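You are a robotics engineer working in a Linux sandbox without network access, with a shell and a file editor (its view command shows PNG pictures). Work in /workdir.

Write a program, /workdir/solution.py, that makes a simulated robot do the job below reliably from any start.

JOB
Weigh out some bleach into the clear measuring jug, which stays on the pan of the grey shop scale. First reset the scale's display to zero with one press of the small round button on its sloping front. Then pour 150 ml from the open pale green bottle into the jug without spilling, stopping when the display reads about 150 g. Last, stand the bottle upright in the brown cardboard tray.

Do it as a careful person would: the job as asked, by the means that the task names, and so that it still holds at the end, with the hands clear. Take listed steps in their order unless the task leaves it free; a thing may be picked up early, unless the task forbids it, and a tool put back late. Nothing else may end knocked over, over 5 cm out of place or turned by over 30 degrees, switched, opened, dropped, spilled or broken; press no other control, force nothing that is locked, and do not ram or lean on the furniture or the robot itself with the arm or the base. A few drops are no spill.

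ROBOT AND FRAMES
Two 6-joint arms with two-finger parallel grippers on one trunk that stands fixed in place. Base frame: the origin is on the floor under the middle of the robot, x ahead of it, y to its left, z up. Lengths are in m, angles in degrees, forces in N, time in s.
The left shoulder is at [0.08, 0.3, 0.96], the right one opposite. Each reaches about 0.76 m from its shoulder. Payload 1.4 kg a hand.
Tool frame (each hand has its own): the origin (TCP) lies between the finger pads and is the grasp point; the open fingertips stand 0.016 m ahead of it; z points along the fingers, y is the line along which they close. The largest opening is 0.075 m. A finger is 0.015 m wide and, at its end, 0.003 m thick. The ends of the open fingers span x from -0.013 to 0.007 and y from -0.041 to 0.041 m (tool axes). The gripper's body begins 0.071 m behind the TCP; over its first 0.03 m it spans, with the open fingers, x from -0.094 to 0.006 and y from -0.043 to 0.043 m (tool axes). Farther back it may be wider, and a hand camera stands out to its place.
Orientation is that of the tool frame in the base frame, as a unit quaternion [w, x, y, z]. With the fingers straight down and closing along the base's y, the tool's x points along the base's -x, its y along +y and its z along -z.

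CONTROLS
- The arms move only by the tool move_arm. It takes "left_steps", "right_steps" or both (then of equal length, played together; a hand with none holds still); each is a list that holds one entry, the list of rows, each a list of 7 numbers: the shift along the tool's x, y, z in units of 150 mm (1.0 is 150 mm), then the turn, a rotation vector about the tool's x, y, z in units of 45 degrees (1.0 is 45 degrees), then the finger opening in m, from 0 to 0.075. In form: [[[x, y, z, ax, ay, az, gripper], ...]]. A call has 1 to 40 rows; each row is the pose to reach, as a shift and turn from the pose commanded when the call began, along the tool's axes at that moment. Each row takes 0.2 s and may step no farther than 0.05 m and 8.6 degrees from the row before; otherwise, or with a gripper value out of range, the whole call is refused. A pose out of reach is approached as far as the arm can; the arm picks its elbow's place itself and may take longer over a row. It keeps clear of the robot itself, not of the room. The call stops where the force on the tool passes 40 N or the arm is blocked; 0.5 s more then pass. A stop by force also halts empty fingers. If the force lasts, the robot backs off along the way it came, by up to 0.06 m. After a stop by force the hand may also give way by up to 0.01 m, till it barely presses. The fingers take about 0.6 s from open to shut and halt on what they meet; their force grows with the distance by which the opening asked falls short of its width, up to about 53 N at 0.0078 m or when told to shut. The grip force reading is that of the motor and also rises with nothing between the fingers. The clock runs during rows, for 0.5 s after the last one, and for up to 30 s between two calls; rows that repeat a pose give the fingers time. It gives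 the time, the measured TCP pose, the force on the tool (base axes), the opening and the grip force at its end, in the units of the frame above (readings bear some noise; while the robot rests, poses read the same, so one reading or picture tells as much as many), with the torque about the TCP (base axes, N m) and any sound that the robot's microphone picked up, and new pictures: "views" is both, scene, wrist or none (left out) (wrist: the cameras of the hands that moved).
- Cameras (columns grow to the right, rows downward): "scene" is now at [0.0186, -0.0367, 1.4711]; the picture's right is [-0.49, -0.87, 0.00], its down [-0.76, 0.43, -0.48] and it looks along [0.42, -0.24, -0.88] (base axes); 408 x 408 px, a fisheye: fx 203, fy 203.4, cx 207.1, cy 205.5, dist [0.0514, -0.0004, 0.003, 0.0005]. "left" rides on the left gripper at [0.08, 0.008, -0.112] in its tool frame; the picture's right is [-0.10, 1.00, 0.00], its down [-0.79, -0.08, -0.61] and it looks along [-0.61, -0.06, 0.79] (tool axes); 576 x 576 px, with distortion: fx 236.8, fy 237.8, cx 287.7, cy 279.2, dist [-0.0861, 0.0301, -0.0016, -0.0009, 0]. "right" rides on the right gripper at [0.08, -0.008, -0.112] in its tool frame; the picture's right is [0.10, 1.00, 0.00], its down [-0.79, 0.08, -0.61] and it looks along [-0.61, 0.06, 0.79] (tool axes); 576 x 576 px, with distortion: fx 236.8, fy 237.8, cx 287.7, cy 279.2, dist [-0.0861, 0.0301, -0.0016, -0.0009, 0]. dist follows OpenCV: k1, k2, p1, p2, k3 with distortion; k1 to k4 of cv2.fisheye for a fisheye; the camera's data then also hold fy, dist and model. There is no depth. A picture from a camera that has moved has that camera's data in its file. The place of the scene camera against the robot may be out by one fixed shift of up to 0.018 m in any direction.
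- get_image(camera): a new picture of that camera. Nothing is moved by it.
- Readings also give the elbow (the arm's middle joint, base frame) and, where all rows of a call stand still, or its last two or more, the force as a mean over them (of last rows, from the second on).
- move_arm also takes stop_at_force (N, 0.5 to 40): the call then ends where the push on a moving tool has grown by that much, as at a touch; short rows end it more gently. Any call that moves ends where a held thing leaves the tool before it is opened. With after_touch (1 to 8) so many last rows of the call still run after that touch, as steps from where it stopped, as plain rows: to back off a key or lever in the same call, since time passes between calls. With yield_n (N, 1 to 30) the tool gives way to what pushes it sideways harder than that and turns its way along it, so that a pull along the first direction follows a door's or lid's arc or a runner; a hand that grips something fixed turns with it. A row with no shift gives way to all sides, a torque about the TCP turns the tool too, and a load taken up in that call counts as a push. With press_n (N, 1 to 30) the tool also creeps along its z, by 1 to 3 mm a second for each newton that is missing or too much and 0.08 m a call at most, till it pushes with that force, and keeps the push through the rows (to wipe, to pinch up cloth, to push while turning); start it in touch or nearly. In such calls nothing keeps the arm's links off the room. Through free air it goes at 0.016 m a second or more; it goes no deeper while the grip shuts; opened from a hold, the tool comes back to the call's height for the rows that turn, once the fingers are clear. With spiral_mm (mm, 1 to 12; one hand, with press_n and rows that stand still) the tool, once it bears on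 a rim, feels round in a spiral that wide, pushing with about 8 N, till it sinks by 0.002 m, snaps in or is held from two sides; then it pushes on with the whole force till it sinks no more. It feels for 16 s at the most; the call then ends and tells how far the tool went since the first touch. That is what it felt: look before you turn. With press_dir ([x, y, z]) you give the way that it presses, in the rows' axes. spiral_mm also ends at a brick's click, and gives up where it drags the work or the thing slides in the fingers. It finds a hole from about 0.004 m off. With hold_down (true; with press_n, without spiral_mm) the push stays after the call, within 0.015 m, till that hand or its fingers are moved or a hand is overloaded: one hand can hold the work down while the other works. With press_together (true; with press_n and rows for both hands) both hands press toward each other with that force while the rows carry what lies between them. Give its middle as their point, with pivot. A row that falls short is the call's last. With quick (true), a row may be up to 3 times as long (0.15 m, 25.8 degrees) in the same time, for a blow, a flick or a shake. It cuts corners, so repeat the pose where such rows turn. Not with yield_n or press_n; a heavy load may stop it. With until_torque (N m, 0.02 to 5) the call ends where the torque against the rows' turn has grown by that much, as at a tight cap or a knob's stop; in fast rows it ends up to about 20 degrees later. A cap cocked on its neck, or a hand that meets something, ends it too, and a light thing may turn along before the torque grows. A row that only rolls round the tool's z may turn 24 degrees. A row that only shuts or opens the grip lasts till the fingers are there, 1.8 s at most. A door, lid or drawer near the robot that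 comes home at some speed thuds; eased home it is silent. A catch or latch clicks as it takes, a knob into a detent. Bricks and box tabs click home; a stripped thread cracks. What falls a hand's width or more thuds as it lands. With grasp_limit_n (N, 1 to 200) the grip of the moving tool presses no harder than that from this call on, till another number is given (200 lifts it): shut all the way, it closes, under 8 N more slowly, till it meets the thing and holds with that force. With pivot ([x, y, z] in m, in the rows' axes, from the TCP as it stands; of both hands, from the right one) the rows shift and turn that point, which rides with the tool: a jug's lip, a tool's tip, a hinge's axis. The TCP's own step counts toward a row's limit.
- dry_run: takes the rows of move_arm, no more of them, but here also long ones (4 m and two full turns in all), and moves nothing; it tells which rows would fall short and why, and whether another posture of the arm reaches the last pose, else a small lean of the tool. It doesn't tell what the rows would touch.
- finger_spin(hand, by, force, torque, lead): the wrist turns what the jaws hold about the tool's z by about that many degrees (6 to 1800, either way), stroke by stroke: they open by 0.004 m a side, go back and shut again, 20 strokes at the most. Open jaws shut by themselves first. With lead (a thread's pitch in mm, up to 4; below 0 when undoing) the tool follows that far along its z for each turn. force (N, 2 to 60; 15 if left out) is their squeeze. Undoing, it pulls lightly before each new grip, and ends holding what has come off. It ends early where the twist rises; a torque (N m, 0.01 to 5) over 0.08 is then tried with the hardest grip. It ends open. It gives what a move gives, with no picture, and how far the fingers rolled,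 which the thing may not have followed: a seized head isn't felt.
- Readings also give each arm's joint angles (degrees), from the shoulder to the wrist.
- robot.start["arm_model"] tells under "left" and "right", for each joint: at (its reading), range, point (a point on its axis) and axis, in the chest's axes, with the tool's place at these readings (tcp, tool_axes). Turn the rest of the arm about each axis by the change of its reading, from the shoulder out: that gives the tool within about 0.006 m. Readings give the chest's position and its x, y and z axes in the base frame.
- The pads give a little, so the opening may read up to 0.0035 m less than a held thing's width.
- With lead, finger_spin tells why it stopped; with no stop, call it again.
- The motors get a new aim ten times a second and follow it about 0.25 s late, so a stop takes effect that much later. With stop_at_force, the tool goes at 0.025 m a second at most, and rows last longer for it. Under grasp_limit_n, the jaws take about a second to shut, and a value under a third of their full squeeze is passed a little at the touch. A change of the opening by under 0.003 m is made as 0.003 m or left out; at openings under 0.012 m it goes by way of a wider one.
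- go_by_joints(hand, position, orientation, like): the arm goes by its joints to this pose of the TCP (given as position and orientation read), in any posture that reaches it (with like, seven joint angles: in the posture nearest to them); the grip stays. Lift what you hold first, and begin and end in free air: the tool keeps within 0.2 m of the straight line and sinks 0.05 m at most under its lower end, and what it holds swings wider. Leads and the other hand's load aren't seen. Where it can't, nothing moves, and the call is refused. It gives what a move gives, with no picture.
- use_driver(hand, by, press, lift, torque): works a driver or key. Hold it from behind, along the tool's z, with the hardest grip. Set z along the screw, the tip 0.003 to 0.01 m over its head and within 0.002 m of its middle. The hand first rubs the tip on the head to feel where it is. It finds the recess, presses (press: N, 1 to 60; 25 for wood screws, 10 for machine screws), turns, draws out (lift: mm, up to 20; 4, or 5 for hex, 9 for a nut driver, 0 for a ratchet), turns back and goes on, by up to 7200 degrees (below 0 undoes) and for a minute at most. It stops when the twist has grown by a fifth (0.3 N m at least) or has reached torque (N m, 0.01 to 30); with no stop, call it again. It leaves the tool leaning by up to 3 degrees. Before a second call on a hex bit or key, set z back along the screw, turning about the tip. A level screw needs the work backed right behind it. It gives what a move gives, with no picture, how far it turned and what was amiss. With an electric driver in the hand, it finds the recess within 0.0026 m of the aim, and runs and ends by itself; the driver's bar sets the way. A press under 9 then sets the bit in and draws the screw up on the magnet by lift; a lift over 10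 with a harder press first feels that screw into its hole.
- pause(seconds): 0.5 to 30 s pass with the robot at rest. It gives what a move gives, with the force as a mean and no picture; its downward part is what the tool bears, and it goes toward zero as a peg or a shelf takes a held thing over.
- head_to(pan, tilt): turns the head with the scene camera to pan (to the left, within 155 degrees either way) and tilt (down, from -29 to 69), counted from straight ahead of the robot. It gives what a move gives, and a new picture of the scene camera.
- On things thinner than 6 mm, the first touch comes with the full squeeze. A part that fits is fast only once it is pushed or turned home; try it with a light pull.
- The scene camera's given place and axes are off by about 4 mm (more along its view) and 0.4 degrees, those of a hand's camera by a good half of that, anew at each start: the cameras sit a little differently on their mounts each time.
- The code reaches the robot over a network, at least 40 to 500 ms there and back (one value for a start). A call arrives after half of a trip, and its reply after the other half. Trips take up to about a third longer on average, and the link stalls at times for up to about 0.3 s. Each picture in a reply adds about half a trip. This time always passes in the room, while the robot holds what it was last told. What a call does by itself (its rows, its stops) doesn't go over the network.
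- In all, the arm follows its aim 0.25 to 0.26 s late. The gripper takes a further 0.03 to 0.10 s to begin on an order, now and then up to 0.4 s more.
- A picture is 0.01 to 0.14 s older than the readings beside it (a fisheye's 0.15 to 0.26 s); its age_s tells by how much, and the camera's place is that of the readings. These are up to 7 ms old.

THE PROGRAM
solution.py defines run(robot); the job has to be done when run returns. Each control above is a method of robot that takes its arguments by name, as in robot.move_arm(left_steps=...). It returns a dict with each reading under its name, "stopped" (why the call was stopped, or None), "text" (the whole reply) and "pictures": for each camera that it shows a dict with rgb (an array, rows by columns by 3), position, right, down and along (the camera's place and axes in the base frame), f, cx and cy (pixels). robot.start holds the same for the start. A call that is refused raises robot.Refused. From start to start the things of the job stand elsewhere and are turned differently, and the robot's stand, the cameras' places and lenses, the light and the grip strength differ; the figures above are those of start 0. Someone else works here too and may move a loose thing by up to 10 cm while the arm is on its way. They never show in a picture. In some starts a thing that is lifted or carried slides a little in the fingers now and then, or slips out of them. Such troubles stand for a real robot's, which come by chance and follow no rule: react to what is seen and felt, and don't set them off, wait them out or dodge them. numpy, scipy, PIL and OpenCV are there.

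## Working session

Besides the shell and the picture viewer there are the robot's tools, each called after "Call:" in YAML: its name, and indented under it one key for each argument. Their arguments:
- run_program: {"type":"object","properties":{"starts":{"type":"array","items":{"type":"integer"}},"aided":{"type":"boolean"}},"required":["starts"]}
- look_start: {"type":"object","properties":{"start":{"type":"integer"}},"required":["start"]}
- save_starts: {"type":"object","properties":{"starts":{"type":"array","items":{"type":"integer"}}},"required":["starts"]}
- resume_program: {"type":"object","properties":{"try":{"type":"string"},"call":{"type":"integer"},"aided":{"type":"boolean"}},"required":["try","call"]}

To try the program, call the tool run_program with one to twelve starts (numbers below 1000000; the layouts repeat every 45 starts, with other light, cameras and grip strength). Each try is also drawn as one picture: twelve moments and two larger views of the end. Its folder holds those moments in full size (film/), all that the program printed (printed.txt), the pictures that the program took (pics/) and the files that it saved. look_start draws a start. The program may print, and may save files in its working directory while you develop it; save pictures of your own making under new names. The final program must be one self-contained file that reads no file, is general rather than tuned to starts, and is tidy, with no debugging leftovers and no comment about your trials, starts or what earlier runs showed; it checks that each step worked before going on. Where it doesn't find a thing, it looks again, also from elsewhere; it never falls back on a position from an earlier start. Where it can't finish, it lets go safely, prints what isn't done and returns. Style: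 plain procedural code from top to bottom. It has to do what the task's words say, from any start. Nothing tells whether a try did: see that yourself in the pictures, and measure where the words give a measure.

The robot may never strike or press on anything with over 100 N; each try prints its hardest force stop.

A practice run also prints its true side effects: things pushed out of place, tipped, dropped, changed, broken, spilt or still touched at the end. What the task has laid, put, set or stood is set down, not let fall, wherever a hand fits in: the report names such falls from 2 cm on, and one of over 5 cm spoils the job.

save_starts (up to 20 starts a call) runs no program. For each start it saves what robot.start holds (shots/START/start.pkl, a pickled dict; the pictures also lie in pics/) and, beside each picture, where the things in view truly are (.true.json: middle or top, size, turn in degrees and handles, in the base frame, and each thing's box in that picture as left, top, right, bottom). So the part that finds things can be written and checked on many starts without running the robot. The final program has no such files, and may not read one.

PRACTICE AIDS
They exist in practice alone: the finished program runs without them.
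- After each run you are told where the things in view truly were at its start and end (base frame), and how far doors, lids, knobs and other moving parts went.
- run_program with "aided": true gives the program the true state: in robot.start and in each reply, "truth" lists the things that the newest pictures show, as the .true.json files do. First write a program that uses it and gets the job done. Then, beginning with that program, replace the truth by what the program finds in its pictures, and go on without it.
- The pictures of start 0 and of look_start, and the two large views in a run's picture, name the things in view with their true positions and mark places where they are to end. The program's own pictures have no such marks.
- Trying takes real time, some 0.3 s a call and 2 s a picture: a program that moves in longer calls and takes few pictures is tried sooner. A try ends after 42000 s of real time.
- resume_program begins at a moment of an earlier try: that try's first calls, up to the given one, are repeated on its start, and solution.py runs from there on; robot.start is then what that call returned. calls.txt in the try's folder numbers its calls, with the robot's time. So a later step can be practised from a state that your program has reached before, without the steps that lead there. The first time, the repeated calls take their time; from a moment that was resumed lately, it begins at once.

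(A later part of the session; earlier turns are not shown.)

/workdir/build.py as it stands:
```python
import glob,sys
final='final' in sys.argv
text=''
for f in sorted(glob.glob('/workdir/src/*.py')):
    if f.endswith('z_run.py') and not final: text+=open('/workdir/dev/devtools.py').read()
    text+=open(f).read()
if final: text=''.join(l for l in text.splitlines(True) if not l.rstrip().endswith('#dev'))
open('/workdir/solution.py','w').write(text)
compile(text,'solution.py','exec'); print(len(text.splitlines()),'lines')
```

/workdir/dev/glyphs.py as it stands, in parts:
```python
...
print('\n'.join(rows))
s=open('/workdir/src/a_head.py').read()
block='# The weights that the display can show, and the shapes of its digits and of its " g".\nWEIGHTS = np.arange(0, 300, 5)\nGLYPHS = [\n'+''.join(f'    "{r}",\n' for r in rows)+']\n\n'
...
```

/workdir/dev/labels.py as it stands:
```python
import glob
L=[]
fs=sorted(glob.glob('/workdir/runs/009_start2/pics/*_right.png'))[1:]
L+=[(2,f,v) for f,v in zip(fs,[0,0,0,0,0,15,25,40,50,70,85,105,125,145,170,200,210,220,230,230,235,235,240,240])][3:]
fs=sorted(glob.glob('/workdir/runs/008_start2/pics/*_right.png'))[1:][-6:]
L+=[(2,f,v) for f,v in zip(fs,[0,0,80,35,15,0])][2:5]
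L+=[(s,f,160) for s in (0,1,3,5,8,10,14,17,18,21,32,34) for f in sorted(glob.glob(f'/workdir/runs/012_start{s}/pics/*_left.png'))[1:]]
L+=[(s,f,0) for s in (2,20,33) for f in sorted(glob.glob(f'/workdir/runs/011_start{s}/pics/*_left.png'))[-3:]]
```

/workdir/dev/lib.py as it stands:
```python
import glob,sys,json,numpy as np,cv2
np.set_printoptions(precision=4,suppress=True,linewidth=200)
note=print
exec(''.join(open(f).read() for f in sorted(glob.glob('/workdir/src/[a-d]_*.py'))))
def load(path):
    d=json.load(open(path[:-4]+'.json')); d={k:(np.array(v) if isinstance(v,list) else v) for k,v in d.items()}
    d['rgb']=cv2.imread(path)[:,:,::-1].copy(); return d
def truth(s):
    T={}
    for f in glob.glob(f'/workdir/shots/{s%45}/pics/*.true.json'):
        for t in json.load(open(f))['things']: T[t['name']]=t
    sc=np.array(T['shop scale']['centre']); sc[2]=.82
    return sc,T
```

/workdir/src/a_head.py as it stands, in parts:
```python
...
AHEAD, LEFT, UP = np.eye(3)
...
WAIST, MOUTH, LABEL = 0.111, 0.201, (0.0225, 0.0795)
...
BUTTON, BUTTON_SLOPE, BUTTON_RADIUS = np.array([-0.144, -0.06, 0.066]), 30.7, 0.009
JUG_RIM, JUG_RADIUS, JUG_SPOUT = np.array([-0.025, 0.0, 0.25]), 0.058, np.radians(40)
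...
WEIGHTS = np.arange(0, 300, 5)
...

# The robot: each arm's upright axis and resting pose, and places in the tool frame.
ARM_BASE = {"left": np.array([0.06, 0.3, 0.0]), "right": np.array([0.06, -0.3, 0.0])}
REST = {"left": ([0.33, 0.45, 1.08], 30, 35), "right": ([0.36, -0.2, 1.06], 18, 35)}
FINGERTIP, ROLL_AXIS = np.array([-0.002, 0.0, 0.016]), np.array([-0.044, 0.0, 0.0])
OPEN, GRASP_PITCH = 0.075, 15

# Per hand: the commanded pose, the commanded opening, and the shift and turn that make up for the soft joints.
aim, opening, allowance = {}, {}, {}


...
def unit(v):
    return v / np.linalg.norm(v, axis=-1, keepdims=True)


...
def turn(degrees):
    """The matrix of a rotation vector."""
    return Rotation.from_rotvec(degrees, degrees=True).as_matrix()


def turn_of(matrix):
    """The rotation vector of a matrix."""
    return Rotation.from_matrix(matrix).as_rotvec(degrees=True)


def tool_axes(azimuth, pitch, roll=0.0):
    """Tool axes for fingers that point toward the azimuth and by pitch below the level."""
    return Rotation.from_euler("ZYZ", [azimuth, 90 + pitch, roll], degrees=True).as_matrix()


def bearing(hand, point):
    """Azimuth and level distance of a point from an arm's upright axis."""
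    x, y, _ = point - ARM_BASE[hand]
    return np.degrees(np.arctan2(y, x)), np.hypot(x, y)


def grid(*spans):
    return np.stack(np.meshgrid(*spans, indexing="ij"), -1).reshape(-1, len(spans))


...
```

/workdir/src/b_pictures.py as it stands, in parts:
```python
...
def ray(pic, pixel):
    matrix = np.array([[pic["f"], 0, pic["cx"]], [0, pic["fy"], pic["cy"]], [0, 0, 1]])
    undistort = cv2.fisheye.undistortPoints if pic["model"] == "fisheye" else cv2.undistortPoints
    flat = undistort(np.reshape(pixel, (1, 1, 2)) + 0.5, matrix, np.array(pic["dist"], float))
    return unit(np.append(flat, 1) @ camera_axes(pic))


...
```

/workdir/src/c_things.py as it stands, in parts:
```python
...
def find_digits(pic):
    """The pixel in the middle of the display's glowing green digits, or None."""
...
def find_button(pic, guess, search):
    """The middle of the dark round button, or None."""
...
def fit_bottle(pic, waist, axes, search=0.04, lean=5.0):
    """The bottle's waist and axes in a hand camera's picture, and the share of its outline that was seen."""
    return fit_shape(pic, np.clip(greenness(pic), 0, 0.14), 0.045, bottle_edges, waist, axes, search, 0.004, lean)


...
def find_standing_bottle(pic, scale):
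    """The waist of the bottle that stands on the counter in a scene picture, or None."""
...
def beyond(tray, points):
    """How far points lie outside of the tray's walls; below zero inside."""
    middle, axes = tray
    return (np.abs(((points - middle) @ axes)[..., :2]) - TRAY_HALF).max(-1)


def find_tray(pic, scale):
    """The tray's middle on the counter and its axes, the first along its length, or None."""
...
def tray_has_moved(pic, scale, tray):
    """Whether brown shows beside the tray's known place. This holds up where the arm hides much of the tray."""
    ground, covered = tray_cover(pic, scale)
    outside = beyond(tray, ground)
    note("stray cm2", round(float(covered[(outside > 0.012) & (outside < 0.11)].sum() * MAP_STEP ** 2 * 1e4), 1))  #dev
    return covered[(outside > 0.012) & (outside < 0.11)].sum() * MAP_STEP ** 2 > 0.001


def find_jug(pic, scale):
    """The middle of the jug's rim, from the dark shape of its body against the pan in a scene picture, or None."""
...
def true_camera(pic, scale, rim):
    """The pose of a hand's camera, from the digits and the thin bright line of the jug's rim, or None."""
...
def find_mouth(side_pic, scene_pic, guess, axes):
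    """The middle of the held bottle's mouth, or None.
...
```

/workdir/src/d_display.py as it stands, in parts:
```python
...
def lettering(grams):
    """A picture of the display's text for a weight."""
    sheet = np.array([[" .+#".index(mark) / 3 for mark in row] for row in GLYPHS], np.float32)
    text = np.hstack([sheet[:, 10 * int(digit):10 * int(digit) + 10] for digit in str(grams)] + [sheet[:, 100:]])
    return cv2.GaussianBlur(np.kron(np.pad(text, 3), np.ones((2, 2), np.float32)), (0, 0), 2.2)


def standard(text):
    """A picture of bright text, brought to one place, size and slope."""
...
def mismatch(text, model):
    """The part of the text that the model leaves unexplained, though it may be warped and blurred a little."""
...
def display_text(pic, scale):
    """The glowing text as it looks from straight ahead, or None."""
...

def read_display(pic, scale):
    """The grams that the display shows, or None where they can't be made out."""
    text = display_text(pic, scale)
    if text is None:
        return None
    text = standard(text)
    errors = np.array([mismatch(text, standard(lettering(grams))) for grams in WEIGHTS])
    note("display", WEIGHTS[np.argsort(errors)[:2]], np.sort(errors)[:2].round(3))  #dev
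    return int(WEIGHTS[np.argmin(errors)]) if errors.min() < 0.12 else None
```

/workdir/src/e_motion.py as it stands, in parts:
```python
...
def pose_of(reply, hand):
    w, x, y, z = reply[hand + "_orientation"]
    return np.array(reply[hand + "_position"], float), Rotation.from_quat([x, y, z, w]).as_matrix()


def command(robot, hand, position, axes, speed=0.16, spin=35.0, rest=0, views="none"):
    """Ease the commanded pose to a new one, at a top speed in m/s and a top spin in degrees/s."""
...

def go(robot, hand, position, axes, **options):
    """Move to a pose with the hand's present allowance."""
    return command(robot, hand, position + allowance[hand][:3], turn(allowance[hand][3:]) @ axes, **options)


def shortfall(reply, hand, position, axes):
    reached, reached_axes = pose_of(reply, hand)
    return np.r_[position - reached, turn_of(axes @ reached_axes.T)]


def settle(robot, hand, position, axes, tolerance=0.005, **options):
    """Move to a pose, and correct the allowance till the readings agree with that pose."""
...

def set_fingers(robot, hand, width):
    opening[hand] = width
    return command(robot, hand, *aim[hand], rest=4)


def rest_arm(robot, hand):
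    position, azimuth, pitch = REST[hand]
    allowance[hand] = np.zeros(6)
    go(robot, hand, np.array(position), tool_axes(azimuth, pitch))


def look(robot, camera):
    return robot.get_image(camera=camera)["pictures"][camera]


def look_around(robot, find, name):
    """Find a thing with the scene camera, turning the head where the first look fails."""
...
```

```bash
cd /workdir && cp src/f_steps.py tmp/f_steps_old.py && python3 - <<'E'
s=open('src/a_head.py').read()
s=s.replace('''OPEN, GRASP_PITCH = 0.075, 15

# Per hand: the commanded pose, the commanded opening, and the shift and turn that make up for the soft joints.
aim, opening, allowance = {}, {}, {}
''','''OPEN, GRASP_PITCH, HELD_WAIST = 0.075, 15, np.array([0.0, 0.0, 0.012])

# Pouring: the grams wanted, the wrist's roll at which nothing flows yet, and the most that it is rolled.
WANTED, SAFE_ROLL, FULL_ROLL = 150, 45, 114

# Per hand: the commanded pose, the commanded opening, and the shift and turn that make up for the soft joints.
# For the hand that holds the bottle, the poses by which it came from the place where it took it.
aim, opening, allowance, route = {}, {}, {}, {}
''')
open('src/a_head.py','w').write(s)
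s=open('src/d_display.py').read()
a=s.index('def read_display')
s=s[:a]+'''def read_display(pic, scale, weights=WEIGHTS):
    """Which of the weights the display shows, or None where that can't be made out."""
    text = display_text(pic, scale)
    if text is None:
        return None
    text = standard(text)
    errors = np.array([mismatch(text, standard(lettering(grams))) for grams in weights])
    note("display", weights[np.argsort(errors)[:2]], np.sort(errors)[:2].round(3))  #dev
    return int(weights[np.argmin(errors)]) if errors.min() < 0.12 else None


'''
open('src/d_display.py','w').write(s)
s=open('src/c_things.py').read().rstrip('\n')+'\n\n\n'
open('src/c_things.py','w').write(s)
s=open('src/e_motion.py').read()
s=s.replace('''def set_fingers(''','''def carry(robot, hand, position, axes, speed=0.12):
    """Take the held bottle to a pose, and note the way."""
    reply = settle(robot, hand, position, axes, tolerance=0.01, speed=speed, spin=22.0)
    route[hand].append((position, axes))
    if not holds_bottle(reply, hand):
        raise RuntimeError("the bottle has left the fingers")
    return reply


def holds_bottle(reply, hand):
    return 0.05 < reply[hand + "_width"] < 0.07


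def set_fingers(''')
open('src/e_motion.py','w').write(s)
E
cat > src/f_steps.py <<'E'
# Zeroing the scale

def watch_scale(robot, scale, raised=0.0):
    """Hold the left hand's camera where it sees the display and the jug, both clear of its fingers."""
    position, axes = scale + [-0.12, 0.17, 0.39 + raised], tool_axes(-35, 12)
    go(robot, "left", position, axes)
    pic = look(robot, "left")
    digits = find_digits(pic)
    if digits is not None:
        wanted = ray(pic, np.array([pic["cx"], pic["cy"] - 65]))
        swing = turn(np.clip(np.degrees(np.cross(wanted, ray(pic, digits))), -6, 6))
        note("watch swing", turn_of(swing))  #dev
        go(robot, "left", pic["position"] + swing @ (position - pic["position"]), swing @ axes, rest=2)


def weigh(robot, scale):
    """The grams on the display once they stand still."""
    for raised in (-0.015, 0.01, None):
        last = None
        for _ in range(4):
            robot.pause(seconds=1.5)
            grams = read_display(look(robot, "left"), scale)
            if grams is not None and grams == last:
                return grams
            last = grams
        if raised is not None:
            watch_scale(robot, scale, raised)
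    raise RuntimeError("the display can't be read")


def press_button(robot, scale):
    """Bring the right hand's shut fingertips onto the button and press till it clicks."""
    axes = tool_axes(15, 52)
    way, button = axes[:, 2], scale + BUTTON
    opening["right"] = 0.0

    def hand_at(gap):
        return button - gap * way - axes @ FINGERTIP

    for aside in (0.0, -0.04, 0.04):
        settle(robot, "right", hand_at(0.09) + aside * LEFT, axes, tolerance=0.01)
        found = find_button(look(robot, "right"), button, 0.055)
        if found is not None:
            break
    else:
        raise RuntimeError("the scale's button is not to be seen")
    for gap in (0.045, 0.018):
        button = button if found is None else found
        settle(robot, "right", hand_at(gap), axes, tolerance=0.003, speed=0.08)
        found = find_button(look(robot, "right"), button, 0.015)
    button = button if found is None else found
    for gap in np.arange(0.009, -0.04, -0.003):
        reply = go(robot, "right", hand_at(gap), axes)
        if "click" in reply.get("heard", ""):
            break
        short = shortfall(reply, "right", hand_at(gap), axes)[:3]
        if gap > 0:
            allowance["right"][:3] += 0.7 * (short - (short @ way) * way)
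    note("BUTTON error", button - scale - BUTTON, "gap", gap)  #dev
    go(robot, "right", hand_at(0.08), axes, speed=0.1)
    opening["right"] = OPEN
    rest_arm(robot, "right")


def zero_scale(robot, scale):
    """Press the button. It is pressed again only where the display shows that the press did not take."""
    watch_scale(robot, scale)
    for _ in range(3):
        press_button(robot, scale)
        if weigh(robot, scale) == 0 or weigh(robot, scale) == 0:
            return
    raise RuntimeError("the display does not go to zero")


# Taking the bottle and setting it down

def take_bottle(robot, hand, waist):
    """Close in on the bottle under the hand's camera and grip its waist. Tells whether it is held."""
    azimuth, distance = bearing(hand, waist)
    level = tool_axes(azimuth, np.interp(distance, [0.71, 0.75], [GRASP_PITCH, 8]))
    forward, upright, search = turn(azimuth * UP) @ AHEAD, np.eye(3), 0.045
    standoff = waist - 0.14 * forward + 0.045 * UP, tool_axes(azimuth, 24)
    reply = settle(robot, hand, *standoff, tolerance=0.01)
    for gap in (0.09, 0.055, 0.025, 0.003, 0.003, 0.003):
        waist, fitted, share = fit_bottle(look(robot, hand), waist, upright, search)
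        note("bottle", waist, fitted[:, 2], round(share, 2))  #dev
        if share < (0.55 if gap > 0.05 else 0.3):
            go(robot, hand, *standoff)
            return False
        if gap > 0.01:
            upright = turn(np.degrees(np.cross(UP, fitted[:, 2])))
        position, axes, search = waist - gap * upright @ forward, upright @ level, 0.016
        if np.linalg.norm(shortfall(reply, hand, position, axes)[:3]) < 0.006:
            break
        reply = settle(robot, hand, position, axes, speed=0.08)
    reply = set_fingers(robot, hand, 0.0)
    note("GRIP", hand, reply[hand + "_width"])  #dev
    if not holds_bottle(reply, hand):
        set_fingers(robot, hand, OPEN)
        go(robot, hand, *standoff, speed=0.08)
        return False
    route[hand] = [(pose_of(reply, hand)[0], axes)]
    allowance[hand] = allowance[hand] + np.r_[0.04 * UP, -5 * axes[:, 1]]
    carry(robot, hand, route[hand][0][0] + 0.035 * UP, axes, speed=0.05)
    look(robot, hand)  #dev
    return True


def lower_bottle(robot, hand, position, axes):
    """Lower the held bottle, straight toward this place of the hand, till it stands. Gives the hand's place."""
    loaded, height, load = allowance[hand], aim[hand][0][2], 1.0
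    for _ in range(30):
        height -= 0.008
        allowance[hand] = load * loaded
        allowance[hand][2] = height - position[2]
        reached = pose_of(go(robot, hand, position, axes, speed=0.05), hand)[0]
        load = np.clip((height - reached[2]) / max(loaded[2], 0.015), 0, 1)
        if reached[2] - height > 0.013:
            allowance[hand] = np.zeros(6)
            note("STALL", hand, reached - position)  #dev
            return reached
    raise RuntimeError("the bottle finds nothing to stand on")


def let_go(robot, hand, position, axes):
    """Open the fingers and draw back from the standing bottle, raising the low camera first."""
    go(robot, hand, position - 0.004 * UP, axes, speed=0.05)
    set_fingers(robot, hand, OPEN)
    route.pop(hand)
    backward, raised = -unit(axes[:, 2] * [1, 1, 0]), axes @ turn(10 * LEFT)
    go(robot, hand, position + 0.025 * backward + 0.005 * UP, raised, speed=0.05, spin=15.0)
    go(robot, hand, position + 0.07 * backward + 0.025 * UP, raised, speed=0.08)
    go(robot, hand, position + 0.12 * backward + 0.09 * UP, raised)


def put_back(robot):
    """Stand the bottle, if it is still held, where it was taken from; else open the hand and draw it back."""
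    for hand in list(route):
        position, axes = route[hand][0]
        if holds_bottle(robot.pause(seconds=0.5), hand):
            for pose in route[hand][:0:-1]:
                settle(robot, hand, *pose, tolerance=0.01, speed=0.1, spin=22.0)
            position = lower_bottle(robot, hand, position, axes)
        else:
            position, axes = pose_of(robot.pause(seconds=0.5), hand)
            allowance[hand] = np.zeros(6)
        let_go(robot, hand, position, axes)


def move_bottle_nearer(robot, scale, waist):
    """Carry the bottle in the left hand to the counter's front beside the scale, and stand it there."""
    position, axes = route["left"][0]
    spot = position + (scale + [-0.14, 0.217, WAIST] - waist) * [1, 1, 0]
    spot[2] = max(position[2], waist[2])
    swung = turn((bearing("left", spot)[0] - bearing("left", position)[0]) * UP) @ axes
    carry(robot, "left", np.r_[position[0] - 0.01, max(position[1], spot[1] + 0.01), spot[2] + 0.035], axes)
    carry(robot, "left", spot + 0.035 * UP, swung)
    let_go(robot, "left", lower_bottle(robot, "left", spot, swung), swung)


def fetch_bottle(robot, scale):
    """Get the bottle into the right hand. Where that can't reach, the left hand first stands it nearer."""
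    for _ in range(7):
        rest_arm(robot, "left")
        waist = look_around(robot, lambda pic: find_standing_bottle(pic, scale), "the standing bottle")
        note("WAIST", waist - scale)  #dev
        try:
            if waist[0] > scale[0] - 0.11 or bearing("right", waist)[1] > 0.74:
                if take_bottle(robot, "left", waist):
                    move_bottle_nearer(robot, scale, waist)
            elif take_bottle(robot, "right", waist):
                return
            else:
                rest_arm(robot, "right")
        except RuntimeError as trouble:
            print(f"Taking the bottle anew, since {trouble}.")
            put_back(robot)
            rest_arm(robot, "right")
    raise RuntimeError("the bottle could not be taken")


E
cat > src/g_pour.py <<'E'
# Pouring

def pouring_pose(rim, roll, swing=0.0):
    """The right hand's pose beside a jug's rim, rolled about its wrist's axis and swung away about the arm's base."""
    azimuth = bearing("right", rim)[0] - 5
    axes = tool_axes(azimuth, 2, -roll)
    position = rim + turn(azimuth * UP) @ [0.012, -0.055, 0.095] - axes @ ROLL_AXIS
    return ARM_BASE["right"] + turn(-swing * UP) @ (position - ARM_BASE["right"]), turn(-swing * UP) @ axes


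def held_bottle(position, axes):
    """The mouth and the axes of the bottle in a hand with this pose."""
    held = axes @ tool_axes(0, GRASP_PITCH).T
    return position + axes @ HELD_WAIST + (MOUTH - WAIST) * held[:, 2], held


def see_mouth(robot, scale, rim, guess, axes):
    """The middles of the jug's rim and of the bottle's mouth, as the scene camera places them."""
    for pan, raised in ((0, None), (-8, 0.01), (8, -0.015), (0, 0.02)):
        if raised is not None:
            watch_scale(robot, scale, raised)
        scene, side = robot.head_to(pan=pan, tilt=45)["pictures"]["scene"], look(robot, "left")
        found = find_jug(scene, scale)
        if found is not None and (rim is None or np.linalg.norm(found - rim) > 0.015):
            rim = found
        camera = None if rim is None else true_camera(side, scale, rim)
        mouth = None if camera is None else find_mouth({**side, **camera}, scene, guess, axes)
        if mouth is not None:
            return rim, mouth
    raise RuntimeError("the jug or the bottle's mouth is not to be seen")


def bring_over_jug(robot, scale):
    """Carry the bottle round the scale's front and bring its mouth over the jug under the cameras.

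    Gives the place of the rim in terms of the right arm's readings, and the error of these readings.
    """
    position, axes = route["right"][0]
    carry(robot, "right", position + [-0.03, 0, 0.12], axes)
    for aside in (-0.02, -0.2):
        place = scale + [-0.21, aside, 0.29]
        carry(robot, "right", place, tool_axes(bearing("right", place)[0], 12))
    watch_scale(robot, scale)
    rim, error, target = None, np.zeros(3), scale + JUG_RIM
    for swing in (13, 6, 0, 0, 0, 0):
        reply = carry(robot, "right", *pouring_pose(target, SAFE_ROLL, swing), speed=0.08)
        mouth, axes = held_bottle(*pose_of(reply, "right"))
        rim, seen = see_mouth(robot, scale, rim, mouth + error, axes)
        error, miss = seen - mouth, seen - held_bottle(*pouring_pose(rim, SAFE_ROLL, swing))[0]
        note("ALIGN", swing, "error", error, "miss", miss, "mouth-rim", seen - rim, true_mouth(robot, reply))  #dev
        if swing == 0 and np.linalg.norm(miss[:2]) < 0.01 and -0.008 < miss[2] < 0.025:
            return target, error
        target = rim - error
    raise RuntimeError("the bottle's mouth does not come over the jug")


def pour_once(robot, scale, rim, grams, roll):
    """Tilt the bottle under the display's lead, ever more slowly, and back as the weight nears its mark.

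    Gives the roll at which it stopped.
    """
    times, weights, unread, step = [], [], 0, 0.0
    while roll < FULL_ROLL and unread < 2:
        roll += step
        reply = go(robot, "right", *pouring_pose(rim, roll), spin=20.0)
        shown = read_display(look(robot, "left"), scale, WEIGHTS[(WEIGHTS >= grams - 5) & (WEIGHTS <= grams + 50)])
        unread, step = (unread + 1 if shown is None else 0), 0.0
        if shown is None:
            continue
        grams = shown
        times.append(reply["time"])
        weights.append(grams)
        if len(times) < 2:
            continue
        period = times[-1] - times[-2]
        recent = max(3, round(4 / period))
        rate, now = np.polyfit(np.array(times[-recent:]) - times[-1], weights[-recent:], 1)
        note("POUR t", times[-1], "roll", round(roll, 2), "g", grams, "rate", round(rate, 1), "now", round(now, 1))  #dev
        if grams >= WANTED or now + rate * (1.5 + period / 2) >= WANTED:
            break
        wanted_rate = np.clip((WANTED - now) / 5, 1.5, 9)
        step = 1.5 if grams == 0 else np.clip((2 * wanted_rate - rate) * period / 22, -1.5, 1.0)
    go(robot, "right", *pouring_pose(rim, roll - 15), spin=40.0)
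    return roll


def weigh_out(robot, scale, rim):
    """Pour, and top up, till the display stands at the wanted weight. Gives what it shows."""
    grams, roll = weigh(robot, scale), SAFE_ROLL + 8
    for _ in range(5):
        if grams >= WANTED or roll >= FULL_ROLL:
            break
        roll = pour_once(robot, scale, rim, grams, roll) - 1
        grams = weigh(robot, scale)
        note("WEIGHED", grams, true_mouth(robot, None))  #dev
    return grams


E
cat > src/h_tray.py <<'E'
# Putting the bottle away

def spot_in_tray(scale, tray):
    """The place for the bottle's foot, and the hand's azimuth, that keep the bottle and the camera off the walls."""
    middle, axes = tray
    best, choice = -np.inf, None
    for along, aside, swing in grid(np.linspace(-0.09, 0.09, 13), [-0.025, 0, 0.025], np.linspace(-30, 30, 7)):
        spot = middle + axes @ [along, aside, 0]
        azimuth, distance = bearing("right", spot)
        camera = spot - 0.14 * turn((azimuth + swing) * UP) @ AHEAD
        score = (3 * min(-beyond(tray, spot), 0.09) + min(abs(beyond(tray, camera)), 0.05) - 0.0003 * abs(swing)
                 - 10 * max(distance + 0.0012 * abs(swing) - 0.7, 0) - 5 * max(max(spot[1], camera[1]) - scale[1] + 0.24, 0))
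        if score > best:
            best, choice = score, (spot, azimuth + swing)
    return choice


def stand_in_tray(robot, scale, tray, error):
    """Stand the bottle in the tray. error is that of the right arm's readings."""
    way_back = len(route["right"])
    for _ in range(4):
        foot, azimuth = spot_in_tray(scale, tray)
        axes = tool_axes(azimuth, GRASP_PITCH + 2)
        position = foot + (WAIST + 0.004) * UP - axes @ HELD_WAIST - error
        carry(robot, "right", position + 0.16 * UP - 0.02 * axes[:, 2], tool_axes(azimuth, GRASP_PITCH - 4))
        moved = tray_has_moved(robot.head_to(pan=-10, tilt=45)["pictures"]["scene"], scale, tray)
        if not moved:
            carry(robot, "right", position + 0.05 * UP, axes, speed=0.06)
            look(robot, "right")  #dev
            loaded = allowance["right"]
            reached = lower_bottle(robot, "right", position, axes)
            if reached[2] < position[2] + 0.035:
                let_go(robot, "right", reached, axes)
                return
            allowance["right"] = loaded
            carry(robot, "right", *route["right"][-2])
        del route["right"][way_back:]
        place = scale + [-0.25, -0.05, 0.29]
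        carry(robot, "right", place + [0, -0.17, 0], tool_axes(bearing("right", place + [0, -0.17, 0])[0], 12))
        carry(robot, "right", place, tool_axes(bearing("right", place)[0], 12))
        tray = look_around(robot, lambda pic: find_tray(pic, scale), "the tray")
        carry(robot, "right", *route["right"][-2])
    raise RuntimeError("the bottle finds no place in the tray")


def check_tray(robot, scale):
    """With the arms at rest, see that the bottle stands within the tray's walls."""
    rest_arm(robot, "right")
    waist = look_around(robot, lambda pic: find_standing_bottle(pic, scale), "the standing bottle")
    tray = look_around(robot, lambda pic: find_tray(pic, scale), "the tray")
    note("INSIDE", -beyond(tray, waist))  #dev
    if beyond(tray, waist) > -0.015:
        raise RuntimeError("the bottle stands outside of the tray")


E
cat > src/z_run.py <<'E'
def run(robot):
    begin(robot)  #dev
    for hand in ("left", "right"):
        aim[hand], opening[hand], allowance[hand] = pose_of(robot.start, hand), OPEN, np.zeros(6)
    route.clear()
    to_do = ["zeroing the scale", "weighing out the bleach", "standing the bottle in the tray"]
    try:
        rest_arm(robot, "left")
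        scale = look_around(robot, find_scale, "the scale")
        zero_scale(robot, scale)
        to_do.remove("zeroing the scale")

        fetch_bottle(robot, scale)
        tray = look_around(robot, lambda pic: find_tray(pic, scale), "the tray")
        rim, error = bring_over_jug(robot, scale)
        grams = weigh_out(robot, scale, rim)
        print(f"The display shows {grams} g.")
        if abs(grams - WANTED) <= 5:
            to_do.remove("weighing out the bleach")

        carry(robot, "right", *pouring_pose(rim, SAFE_ROLL))
        carry(robot, "right", *pouring_pose(rim, SAFE_ROLL, 13), speed=0.08)
        stand_in_tray(robot, scale, tray, error)
        rest_arm(robot, "left")
        check_tray(robot, scale)
        to_do.remove("standing the bottle in the tray")
    except (RuntimeError, robot.Refused) as trouble:
        print(f"Stopping, since {trouble}.")
        try:
            put_back(robot)
        except (RuntimeError, robot.Refused) as trouble:
            print(f"The bottle could not be put back, since {trouble}.")
    print("Not done: " + ", ".join(to_do) + "." if to_do else "The job is done.")
    finish()  #dev
E
cat > dev/devtools.py <<'E'
import json as _json
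np.set_printoptions(precision=3, suppress=True, linewidth=200)
_seen, _last, _log = {}, {}, []
_calls = [0]
def note(*a):
    line = " ".join(str(x) for x in a)
    _log.append(line)
    with open("log.txt", "a") as f: f.write(line + "\n")
def _truth(reply):
    for t in reply.get("truth") or []:
        if "centre" not in t: continue
        _last[t["name"]] = t
        state = np.r_[t["centre"], t.get("tilt", 0) / 1000]
        if t["name"] not in _seen or np.abs(state - _seen[t["name"]]).max() > 0.0025:
            _seen[t["name"]] = state
            note("   TRUTH", t["name"], t["centre"], "tilt", t.get("tilt"), "yaw", t.get("yaw"), {k: v for k, v in t.items() if k not in ("name", "centre", "tilt", "yaw", "box", "size", "handles")})
def true_mouth(robot, reply):
    return [(n[-6:], t["centre"], t.get("tilt"), t.get("yaw")) for n, t in _last.items() if "bottle" in n or "jug" in n]
def begin(robot):
    _truth(robot.start)
    for name in ("move_arm", "get_image", "head_to", "pause"):
        def wrap(f):
            def g(**k):
                r = f(**k); _calls[0] += 1; _truth(r); return r
            return g
        try: setattr(robot, name, wrap(getattr(robot, name)))
        except Exception as e: print("nowrap", e)
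def finish():
    print(" | ".join(l.split(" [(")[0][:40] for l in _log if l.split(" ")[0] in ("GRIP", "WEIGHED", "INSIDE", "STALL")))
def trace(reply, hand, position, axes):
    p, R = pose_of(reply, hand)
    extra = [(k, v) for k, v in reply.items() if "sound" in k or "hear" in k or "reach" in k]
    note(_calls[0], hand[0], "t", reply["time"], "p", p.round(3), "q", reply[hand + "_orientation"], "lag", ((p - position) * 1000).round(0), turn_of(R @ axes.T).round(1),
          "al", (allowance[hand] * [1000, 1000, 1000, 1, 1, 1]).round(0), "F", np.round(reply[hand + "_wrist_force"]), "w", reply[hand + "_width"], reply["stopped"] or "", extra or "")


E
python3 build.py
cat > tmp/t22.py <<'E'
exec(open('dev/lib.py').read())
exec(open('src/g_pour.py').read()); exec(open('src/h_tray.py').read())
sys.path.insert(0,'dev'); from ik import ik,D
for s in range(45):
    sc,T=truth(s); t=T['bleach tray']; tray=(np.r_[t['centre'][:2],.82],turn(t['yaw']*UP))
    foot,az=spot_in_tray(sc,tray); cam=foot-.14*turn(az*UP)@AHEAD
    axes=tool_axes(az,17); pos=foot+.115*UP-axes@HELD_WAIST; rad=unit((pos-ARM_BASE['right'])*[1,1,0])
    bad=[]
    for name,p,R in [('hi',pos+.16*UP-.02*axes[:,2]+.04*UP,tool_axes(az,11-5)),('hov',pos+.05*UP+.03*UP,tool_axes(az,13)),('down',pos-.015*UP,axes),('r1',pos-.025*rad,tool_axes(az,27)),('r2',pos-.07*rad+.025*UP,tool_axes(az,27)),('r3',pos-.12*rad+.09*UP,tool_axes(az,27))]:
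        for dr in (0,.015,.03):
            if ik('right',p+dr*rad,R)[1]>1: bad.append((name,dr)); break
    for roll,sw in ((45,13),(45,0),(110,0)):
        p,R=pouring_pose(sc+JUG_RIM,roll,sw); rad=unit((p-ARM_BASE['right'])*[1,1,0]); side=np.cross(UP,rad)
        for dr,dz in ((0,.06),(.02,.1),(.04,.1)):
            if ik('right',p+dr*rad+dz*UP,turn(-9*side)@R)[1]>1: bad.append((roll,sw,dr,dz)); break
    print(s,sc[:2],tray[0][:2],t['yaw'],'in',round(-beyond(tray,foot),3),'cam',round(beyond(tray,cam),3),'d',round(bearing('right',foot)[1],3),'sw',round(az-bearing('right',foot)[0]),'dy',round(max(foot[1],cam[1])-sc[1],3),bad)
E
python3 tmp/t22.py
```

```text
965 lines
0 [ 0.69 -0.1 ] [ 0.683 -0.47 ] -179.0 in 0.1 cam -0.06 d 0.689 sw 0 dy -0.335 []
1 [ 0.64 -0.05] [ 0.656 -0.409] -10.0 in 0.1 cam -0.055 d 0.651 sw 0 dy -0.342 []
2 [ 0.64 -0.05] [ 0.673 -0.37 ] -159.0 in 0.09 cam -0.063 d 0.671 sw 10 dy -0.298 []
3 [ 0.64 -0.05] [ 0.649 -0.454] -169.0 in 0.1 cam -0.059 d 0.65 sw 10 dy -0.388 []
4 [ 0.64 -0.05] [ 0.697 -0.492] -69.0 in 0.09 cam 0.04 d 0.63 sw 30 dy -0.386 []
5 [0.69 0.  ] [ 0.703 -0.468] -113.0 in 0.09 cam 0.04 d 0.659 sw 0 dy -0.476 [(45, 13, 0.02, 0.1), (45, 0, 0.02, 0.1), (110, 0, 0.02, 0.1)]
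6 [ 0.64 -0.05] [ 0.644 -0.411] 67.0 in 0.09 cam 0.039 d 0.585 sw 0 dy -0.376 []
7 [ 0.64 -0.05] [ 0.694 -0.468] 159.0 in 0.09 cam 0.049 d 0.596 sw 0 dy -0.362 []
8 [0.69 0.  ] [ 0.786 -0.405] -71.0 in 0.075 cam 0.053 d 0.685 sw 0 dy -0.345 [(45, 13, 0.02, 0.1), (45, 0, 0.02, 0.1), (110, 0, 0.02, 0.1)]
9 [0.64 0.  ] [ 0.673 -0.447] 104.0 in 0.09 cam 0.04 d 0.605 sw 20 dy -0.389 []
10 [ 0.69 -0.1 ] [ 0.645 -0.528] 81.0 in 0.09 cam 0.039 d 0.618 sw 0 dy -0.331 []
11 [0.64 0.  ] [ 0.677 -0.43 ] -99.0 in 0.1 cam 0.04 d 0.63 sw 0 dy -0.378 []
12 [ 0.64 -0.05] [ 0.619 -0.494] 59.0 in 0.09 cam 0.039 d 0.582 sw 0 dy -0.436 []
13 [ 0.64 -0.05] [ 0.695 -0.507] 144.0 in 0.1 cam -0.046 d 0.696 sw 0 dy -0.429 []
14 [ 0.64 -0.1 ] [ 0.601 -0.525] 88.0 in 0.09 cam 0.039 d 0.568 sw 10 dy -0.348 []
15 [ 0.64 -0.05] [ 0.656 -0.429] -63.0 in 0.1 cam -0.058 d 0.639 sw -30 dy -0.32 []
16 [0.69 0.  ] [ 0.701 -0.459] -74.0 in 0.09 cam 0.039 d 0.633 sw 20 dy -0.401 [(45, 13, 0.02, 0.1), (45, 0, 0.02, 0.1), (110, 0, 0.02, 0.1)]
17 [ 0.69 -0.1 ] [ 0.74  -0.454] 131.0 in 0.09 cam 0.042 d 0.65 sw -20 dy -0.239 []
18 [0.64 0.  ] [ 0.701 -0.391] -77.0 in 0.09 cam 0.039 d 0.628 sw 10 dy -0.333 []
19 [ 0.64 -0.05] [ 0.615 -0.483] 112.0 in 0.1 cam -0.06 d 0.614 sw -30 dy -0.365 []
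20 [0.64 0.05] [ 0.647 -0.369] 141.0 in 0.1 cam -0.052 d 0.63 sw -10 dy -0.402 [(45, 13, 0.04, 0.1), (45, 0, 0.04, 0.1), (110, 0, 0.04, 0.1)]
21 [ 0.64 -0.1 ] [ 0.696 -0.547] 90.0 in 0.09 cam 0.039 d 0.663 sw 10 dy -0.371 []
22 [0.64 0.  ] [ 0.65 -0.4 ] 169.0 in 0.1 cam -0.055 d 0.643 sw 0 dy -0.385 []
23 [ 0.64 -0.05] [ 0.669 -0.409] 4.0 in 0.1 cam -0.059 d 0.662 sw 0 dy -0.333 []
24 [ 0.64 -0.05] [ 0.699 -0.466] 44.0 in 0.09 cam 0.039 d 0.631 sw -20 dy -0.369 []
25 [ 0.64 -0.05] [ 0.586 -0.448] -84.0 in 0.09 cam 0.039 d 0.527 sw 10 dy -0.338 []
26 [ 0.64 -0.05] [ 0.631 -0.5  ] -53.0 in 0.09 cam -0.05 d 0.656 sw -10 dy -0.423 []
27 [0.64 0.  ] [ 0.641 -0.383] 87.0 in 0.1 cam 0.04 d 0.585 sw 0 dy -0.329 []
28 [ 0.64 -0.05] [ 0.727 -0.402] -110.0 in 0.09 cam 0.039 d 0.666 sw 0 dy -0.375 []
29 [ 0.64 -0.1 ] [ 0.64  -0.519] -53.0 in 0.1 cam -0.052 d 0.658 sw -10 dy -0.379 []
30 [ 0.64 -0.05] [ 0.679 -0.42 ] -139.0 in 0.1 cam -0.055 d 0.659 sw 30 dy -0.34 []
31 [ 0.64 -0.05] [ 0.656 -0.438] 59.0 in 0.09 cam 0.04 d 0.596 sw -10 dy -0.373 []
32 [ 0.69 -0.1 ] [ 0.682 -0.496] -141.0 in 0.09 cam 0.038 d 0.621 sw -20 dy -0.34 []
33 [0.69 0.  ] [ 0.785 -0.354] 6.0 in 0.09 cam 0.047 d 0.668 sw 0 dy -0.348 [(45, 13, 0.02, 0.1), (45, 0, 0.02, 0.1), (110, 0, 0.02, 0.1)]
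34 [0.64 0.05] [ 0.704 -0.373] 27.0 in 0.1 cam -0.049 d 0.686 sw 10 dy -0.403 [(45, 13, 0.04, 0.1), (45, 0, 0.04, 0.1), (110, 0, 0.04, 0.1)]
35 [ 0.64 -0.05] [ 0.633 -0.476] -158.0 in 0.1 cam -0.06 d 0.635 sw 20 dy -0.409 []
36 [ 0.64 -0.05] [ 0.712 -0.417] -37.0 in 0.09 cam 0.048 d 0.609 sw -20 dy -0.266 []
37 [ 0.64 -0.05] [ 0.666 -0.445] 177.0 in 0.1 cam -0.057 d 0.667 sw 0 dy -0.366 []
38 [ 0.64 -0.1 ] [ 0.664 -0.527] -49.0 in 0.1 cam -0.06 d 0.685 sw -10 dy -0.386 []
39 [0.64 0.  ] [ 0.665 -0.432] 112.0 in 0.09 cam -0.049 d 0.655 sw -30 dy -0.386 []
40 [ 0.64 -0.05] [ 0.693 -0.463] -21.0 in 0.1 cam -0.056 d 0.698 sw 0 dy -0.393 []
41 [ 0.64 -0.05] [ 0.716 -0.406] -70.0 in 0.09 cam 0.04 d 0.637 sw 20 dy -0.3 []
42 [ 0.64 -0.05] [ 0.628 -0.428] 55.0 in 0.09 cam 0.039 d 0.562 sw -10 dy -0.361 []
43 [0.64 0.  ] [ 0.697 -0.343] 101.0 in 0.09 cam 0.038 d 0.626 sw 0 dy -0.284 []
44 [ 0.69 -0.05] [ 0.663 -0.462] -64.0 in 0.1 cam -0.06 d 0.655 sw -30 dy -0.348 [(45, 13, 0.04, 0.1), (45, 0, 0.04, 0.1), (110, 0, 0.04, 0.1)]
```

```bash
cd /workdir && cat > tmp/t23.py <<'E'
exec(open('dev/lib.py').read())
sys.path.insert(0,'dev'); from ik import ik,D,fk
m=D['arm_model']['right']; print(np.array(m['point']),np.array(m['axis']),m['tcp'],m['tool_axes'],m['at'])
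for q in ([20,50,0,2,30,90,-50],[20,50,0,12,30,90,-50],[20,50,0,20,30,90,-50],[20,50,0,30,30,90,-50],[40,70,0,12,10,60,0],[0,70,0,12,0,120,0],[0,70,0,12,0,90,0]):
    p,R,_,_=fk(m,np.array(q,float)); p=p+[0,0,.96]
    w=p+R@[-.044,0,-.24]-ARM_BASE['right']; 
    print(q,p,np.hypot(np.hypot(*w[:2])-.02,w[2]-.96))
E
python3 tmp/t23.py; grep -rn "out of reach" runs/*/printed.txt runs/*/calls.txt | head -5 | cut -c1-400
```

```text
[[ 0.06   -0.3    -0.0409]
 [ 0.08   -0.3     0.    ]
 [ 0.08   -0.3     0.    ]
 [ 0.199  -0.3001  0.2357]
 [ 0.4409 -0.3004  0.1644]
 [ 0.4802 -0.3004  0.0903]
 [ 0.4406 -0.3006  0.0551]] [[ 0.      0.      1.    ]
 [ 0.0011  1.      0.    ]
 [ 0.      0.      0.    ]
 [ 0.0011  1.      0.    ]
 [ 0.0011  1.      0.    ]
 [-1.      0.0011  0.0028]
 [-0.0028 -0.0066 -1.    ]] [0.3963, -0.3017, -0.0757] [[-1.0, -0.0049, 0.0029], [-0.0049, 1.0, -0.0065], [-0.0028, -0.0066, -1.0]] [-0.06, 26.78, 0.0, 93.38, 60.0, 90.38, -0.34]
[20, 50, 0, 2, 30, 90, -50] [ 0.6544 -0.1195  1.3332] 0.5137361376081586
[20, 50, 0, 12, 30, 90, -50] [ 0.6819 -0.1095  1.261 ] 0.5163754934033582
[20, 50, 0, 20, 30, 90, -50] [ 0.6952 -0.1046  1.2002] 0.5156588296628465
[20, 50, 0, 30, 30, 90, -50] [ 0.7004 -0.1027  1.1225] 0.5112335504650264
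[40, 70, 0, 12, 10, 60, 0] [0.5571 0.2256 1.0922] 0.5267792379939014
[0, 70, 0, 12, 0, 120, 0] [ 0.7843 -0.3831  1.1305] 0.5272694299969277
[0, 70, 0, 12, 0, 90, 0] [ 0.8064 -0.3     1.1336] 0.5164025985488623
runs/012_start0/printed.txt:8:5 l t 11.4 p [0.564 0.047 1.235] lag [-3. 13.  6.] [-1.4 -2.5 -2. ] al [0. 0. 0. 0. 0. 0.] F [-0.  1.  1.] w 0.0749  [('left hand out of reach, approached as far as the arm can', 'row 3 (row 3: the arm is stretched; short by 0.013 m and 2.0 degrees)')]
runs/012_start0/printed.txt:23:RuntimeError: the left arm stopped: left hand out of reach, approached as far as the arm can
runs/012_start10/printed.txt:8:5 l t 11.9 p [0.572 0.043 1.226] lag [ 3. 16. -3.] [-1.2 -2.4 -2.9] al [0. 0. 0. 0. 0. 0.] F [-0.  1.  1.] w 0.075  [('left hand out of reach, approached as far as the arm can', 'row 2 (row 2: the arm is stretched; short by 0.006 m and 1.0 degrees)')]
runs/012_start10/printed.txt:23:RuntimeError: the left arm stopped: left hand out of reach, approached as far as the arm can
runs/012_start17/printed.txt:9:5 l t 11.1 p [0.571 0.038 1.225] lag [ 3. 15. -3.] [-1.2 -2.6 -2.9] al [0. 0. 0. 0. 0. 0.] F [-3.  3. -1.] w 0.0751  [('left hand out of reach, approached as far as the arm can', 'row 2 (row 2: the arm is stretched; short by 0.005 m and 1.0 degrees)')]
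```

```bash
cd /workdir && python3 - <<'E'
s=open('src/e_motion.py').read()
a=s.index('def go('); b=s.index('def shortfall')
s=s[:a]+'''def go(robot, hand, position, axes, **options):
    """Move to a pose with the hand's present allowance, cut back to what the arm reaches."""
    axes = turn(allowance[hand][3:]) @ axes
    wrist = position + allowance[hand][:3] + axes @ WRIST - ARM_BASE[hand]
    stretch = wrist - 0.02 * unit(wrist * [1, 1, 0])
    allowance[hand] = allowance[hand] - np.r_[unit(stretch) * max(np.linalg.norm(stretch) - REACH, 0), 0, 0, 0]
    if np.linalg.norm(stretch) > REACH: note("CLAMP", np.linalg.norm(stretch) - REACH)  #dev
    return command(robot, hand, position + allowance[hand][:3], axes, **options)


'''+s[b:]
open('src/e_motion.py','w').write(s)
s=open('src/a_head.py').read()
s=s.replace('''# The robot: each arm's upright axis and resting pose, and places in the tool frame.
ARM_BASE = {"left": np.array([0.06, 0.3, 0.0]), "right": np.array([0.06, -0.3, 0.0])}
''','''# The robot: each arm's base, its resting pose, its wrist's reach from the shoulder, and places in the tool frame.
ARM_BASE = {"left": np.array([0.06, 0.3, 0.96]), "right": np.array([0.06, -0.3, 0.96])}
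''').replace('''FINGERTIP, ROLL_AXIS = np.array([-0.002, 0.0, 0.016]), np.array([-0.044, 0.0, 0.0])
''','''REACH, WRIST = 0.51, np.array([-0.044, 0.0, -0.24])
FINGERTIP, ROLL_AXIS = np.array([-0.002, 0.0, 0.016]), np.array([-0.044, 0.0, 0.0])
''')
open('src/a_head.py','w').write(s)
s=open('src/g_pour.py').read()
s=s.replace('''    azimuth = bearing("right", rim)[0] - 5
    axes = tool_axes(azimuth, 2, -roll)
    position = rim + turn(azimuth * UP) @ [0.012, -0.055, 0.095] - axes @ ROLL_AXIS
''','''    azimuth, distance = bearing("right", rim)
    axes = tool_axes(azimuth - 5, np.interp(distance, [0.62, 0.69], [2, -5]), -roll)
    position = rim + turn((azimuth - 5) * UP) @ [0.012, -0.055, 0.095] - axes @ ROLL_AXIS
''')
open('src/g_pour.py','w').write(s)
s=open('dev/glyphs.py').read().replace("# The robot: each","# The robot: each"); open('dev/glyphs.py','w').write(s)
E
python3 build.py
```

```text
971 lines
```

Call:
run_program:
  starts: [2,33,17]
  aided: true

```text
start 2: the program ran to its end; ended at 256 s after 258 calls; force stops 0; side effects: none; picture: runs/013_start2/film.png
truly, at the start (base frame, m): shop scale tare button middle [0.496, -0.11, 0.884], slid to -0.0 (shut 0.0, open 0.002); yellow-stickered bleach bottle middle [0.679, 0.227, 0.92], turned 48.0 degrees; measuring jug middle [0.625, -0.05, 0.997], turned 0.0 degrees; tray top [0.673, -0.37, 0.824], turned -159.0 degrees; bleach tray middle [0.673, -0.37, 0.85], turned -159.0 degrees; shop scale middle [0.64, -0.05, 1.03], turned -90.0 degrees
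truly, at the end (base frame, m): shop scale tare button middle [0.496, -0.11, 0.884], slid to -0.0 (shut 0.0, open 0.002); yellow-stickered bleach bottle middle [0.712, -0.353, 0.924], turned -9.0 degrees; measuring jug middle [0.625, -0.05, 0.997], turned 0.0 degrees; tray top [0.673, -0.37, 0.824], turned -159.0 degrees; shop scale middle [0.64, -0.05, 1.03], turned -90.0 degrees; bleach tray middle [0.673, -0.37, 0.85], turned -159.0 degrees
truly, parts that move: shop scale tare button slides from 0 (shut) to 2 (open) mm: -0 at the start, -0 to 1.1 on the way, -0 at the end
The display shows 150 g.
Stopping, since the tray is not to be seen.
Not done: standing the bottle in the tray.
GRIP left 0.0606 | STALL left [ 0.006 -0.002 -0.001] | GRIP right 0.0608 | WEIGHED 140 | WEIGHED 145 | WEIGHED 150 | STALL right [ 0.002 -0.002 -0.001]

start 33: the program ran to its end; ended at 288 s after 263 calls; force stops 0; side effects: none; picture: runs/013_start33/film.png
truly, at the start (base frame, m): shop scale tare button middle [0.546, -0.06, 0.884], slid to -0.0 (shut 0.0, open 0.002); yellow-stickered bleach bottle middle [0.773, 0.226, 0.92], turned -80.0 degrees; measuring jug middle [0.675, 0.0, 0.997], turned 0.0 degrees; tray top [0.785, -0.354, 0.824], turned 6.0 degrees; bleach tray middle [0.785, -0.354, 0.85], turned 6.0 degrees; shop scale middle [0.69, 0.0, 1.03], turned -90.0 degrees
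truly, at the end (base frame, m): shop scale tare button middle [0.546, -0.06, 0.884], slid to -0.0 (shut 0.0, open 0.002); yellow-stickered bleach bottle middle [0.708, -0.343, 0.924], turned -130.0 degrees; measuring jug middle [0.675, 0.0, 0.997], turned 0.0 degrees; shop scale middle [0.69, 0.0, 1.03], turned -90.0 degrees
truly, parts that move: shop scale tare button slides from 0 (shut) to 2 (open) mm: -0 at the start, -0 to 1.2 on the way, -0 at the end
The display shows 155 g.
The job is done.
GRIP left 0.0611 | STALL left [ 0.008 -0.001 -0.028] | GRIP right 0.0624 | WEIGHED 135 | WEIGHED 145 | WEIGHED 155 | STALL right [0.003 0.    0.001] | INSIDE 0.0785244889967158

start 17: the program ran to its end; ended at 274 s after 257 calls; force stops 0; side effects: none; picture: runs/013_start17/film.png
truly, at the start (base frame, m): shop scale tare button middle [0.546, -0.16, 0.884], slid to -0.0 (shut 0.0, open 0.002); yellow-stickered bleach bottle middle [0.586, 0.21, 0.92], turned 79.0 degrees; measuring jug middle [0.675, -0.1, 0.997], turned 0.0 degrees; shop scale middle [0.69, -0.1, 1.03], turned -90.0 degrees; bleach tray middle [0.74, -0.454, 0.85], turned 131.0 degrees
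truly, at the end (base frame, m): shop scale tare button middle [0.546, -0.16, 0.884], slid to -0.0 (shut 0.0, open 0.002); yellow-stickered bleach bottle middle [0.661, -0.381, 0.924], turned 29.0 degrees; measuring jug middle [0.675, -0.1, 0.997], turned 0.0 degrees; tray top [0.74, -0.454, 0.824], turned 131.0 degrees; shop scale middle [0.69, -0.1, 1.03], turned -90.0 degrees
truly, parts that move: shop scale tare button slides from 0 (shut) to 2 (open) mm: -0 at the start, -0 to 1 on the way, -0 at the end
The display shows 150 g.
Stopping, since the tray is not to be seen.
Not done: standing the bottle in the tray.
GRIP left 0.0614 | STALL left [ 0.004 -0.    -0.   ] | GRIP right 0.0607 | WEIGHED 135 | WEIGHED 145 | WEIGHED 150 | STALL right [0.002 0.    0.001]
```

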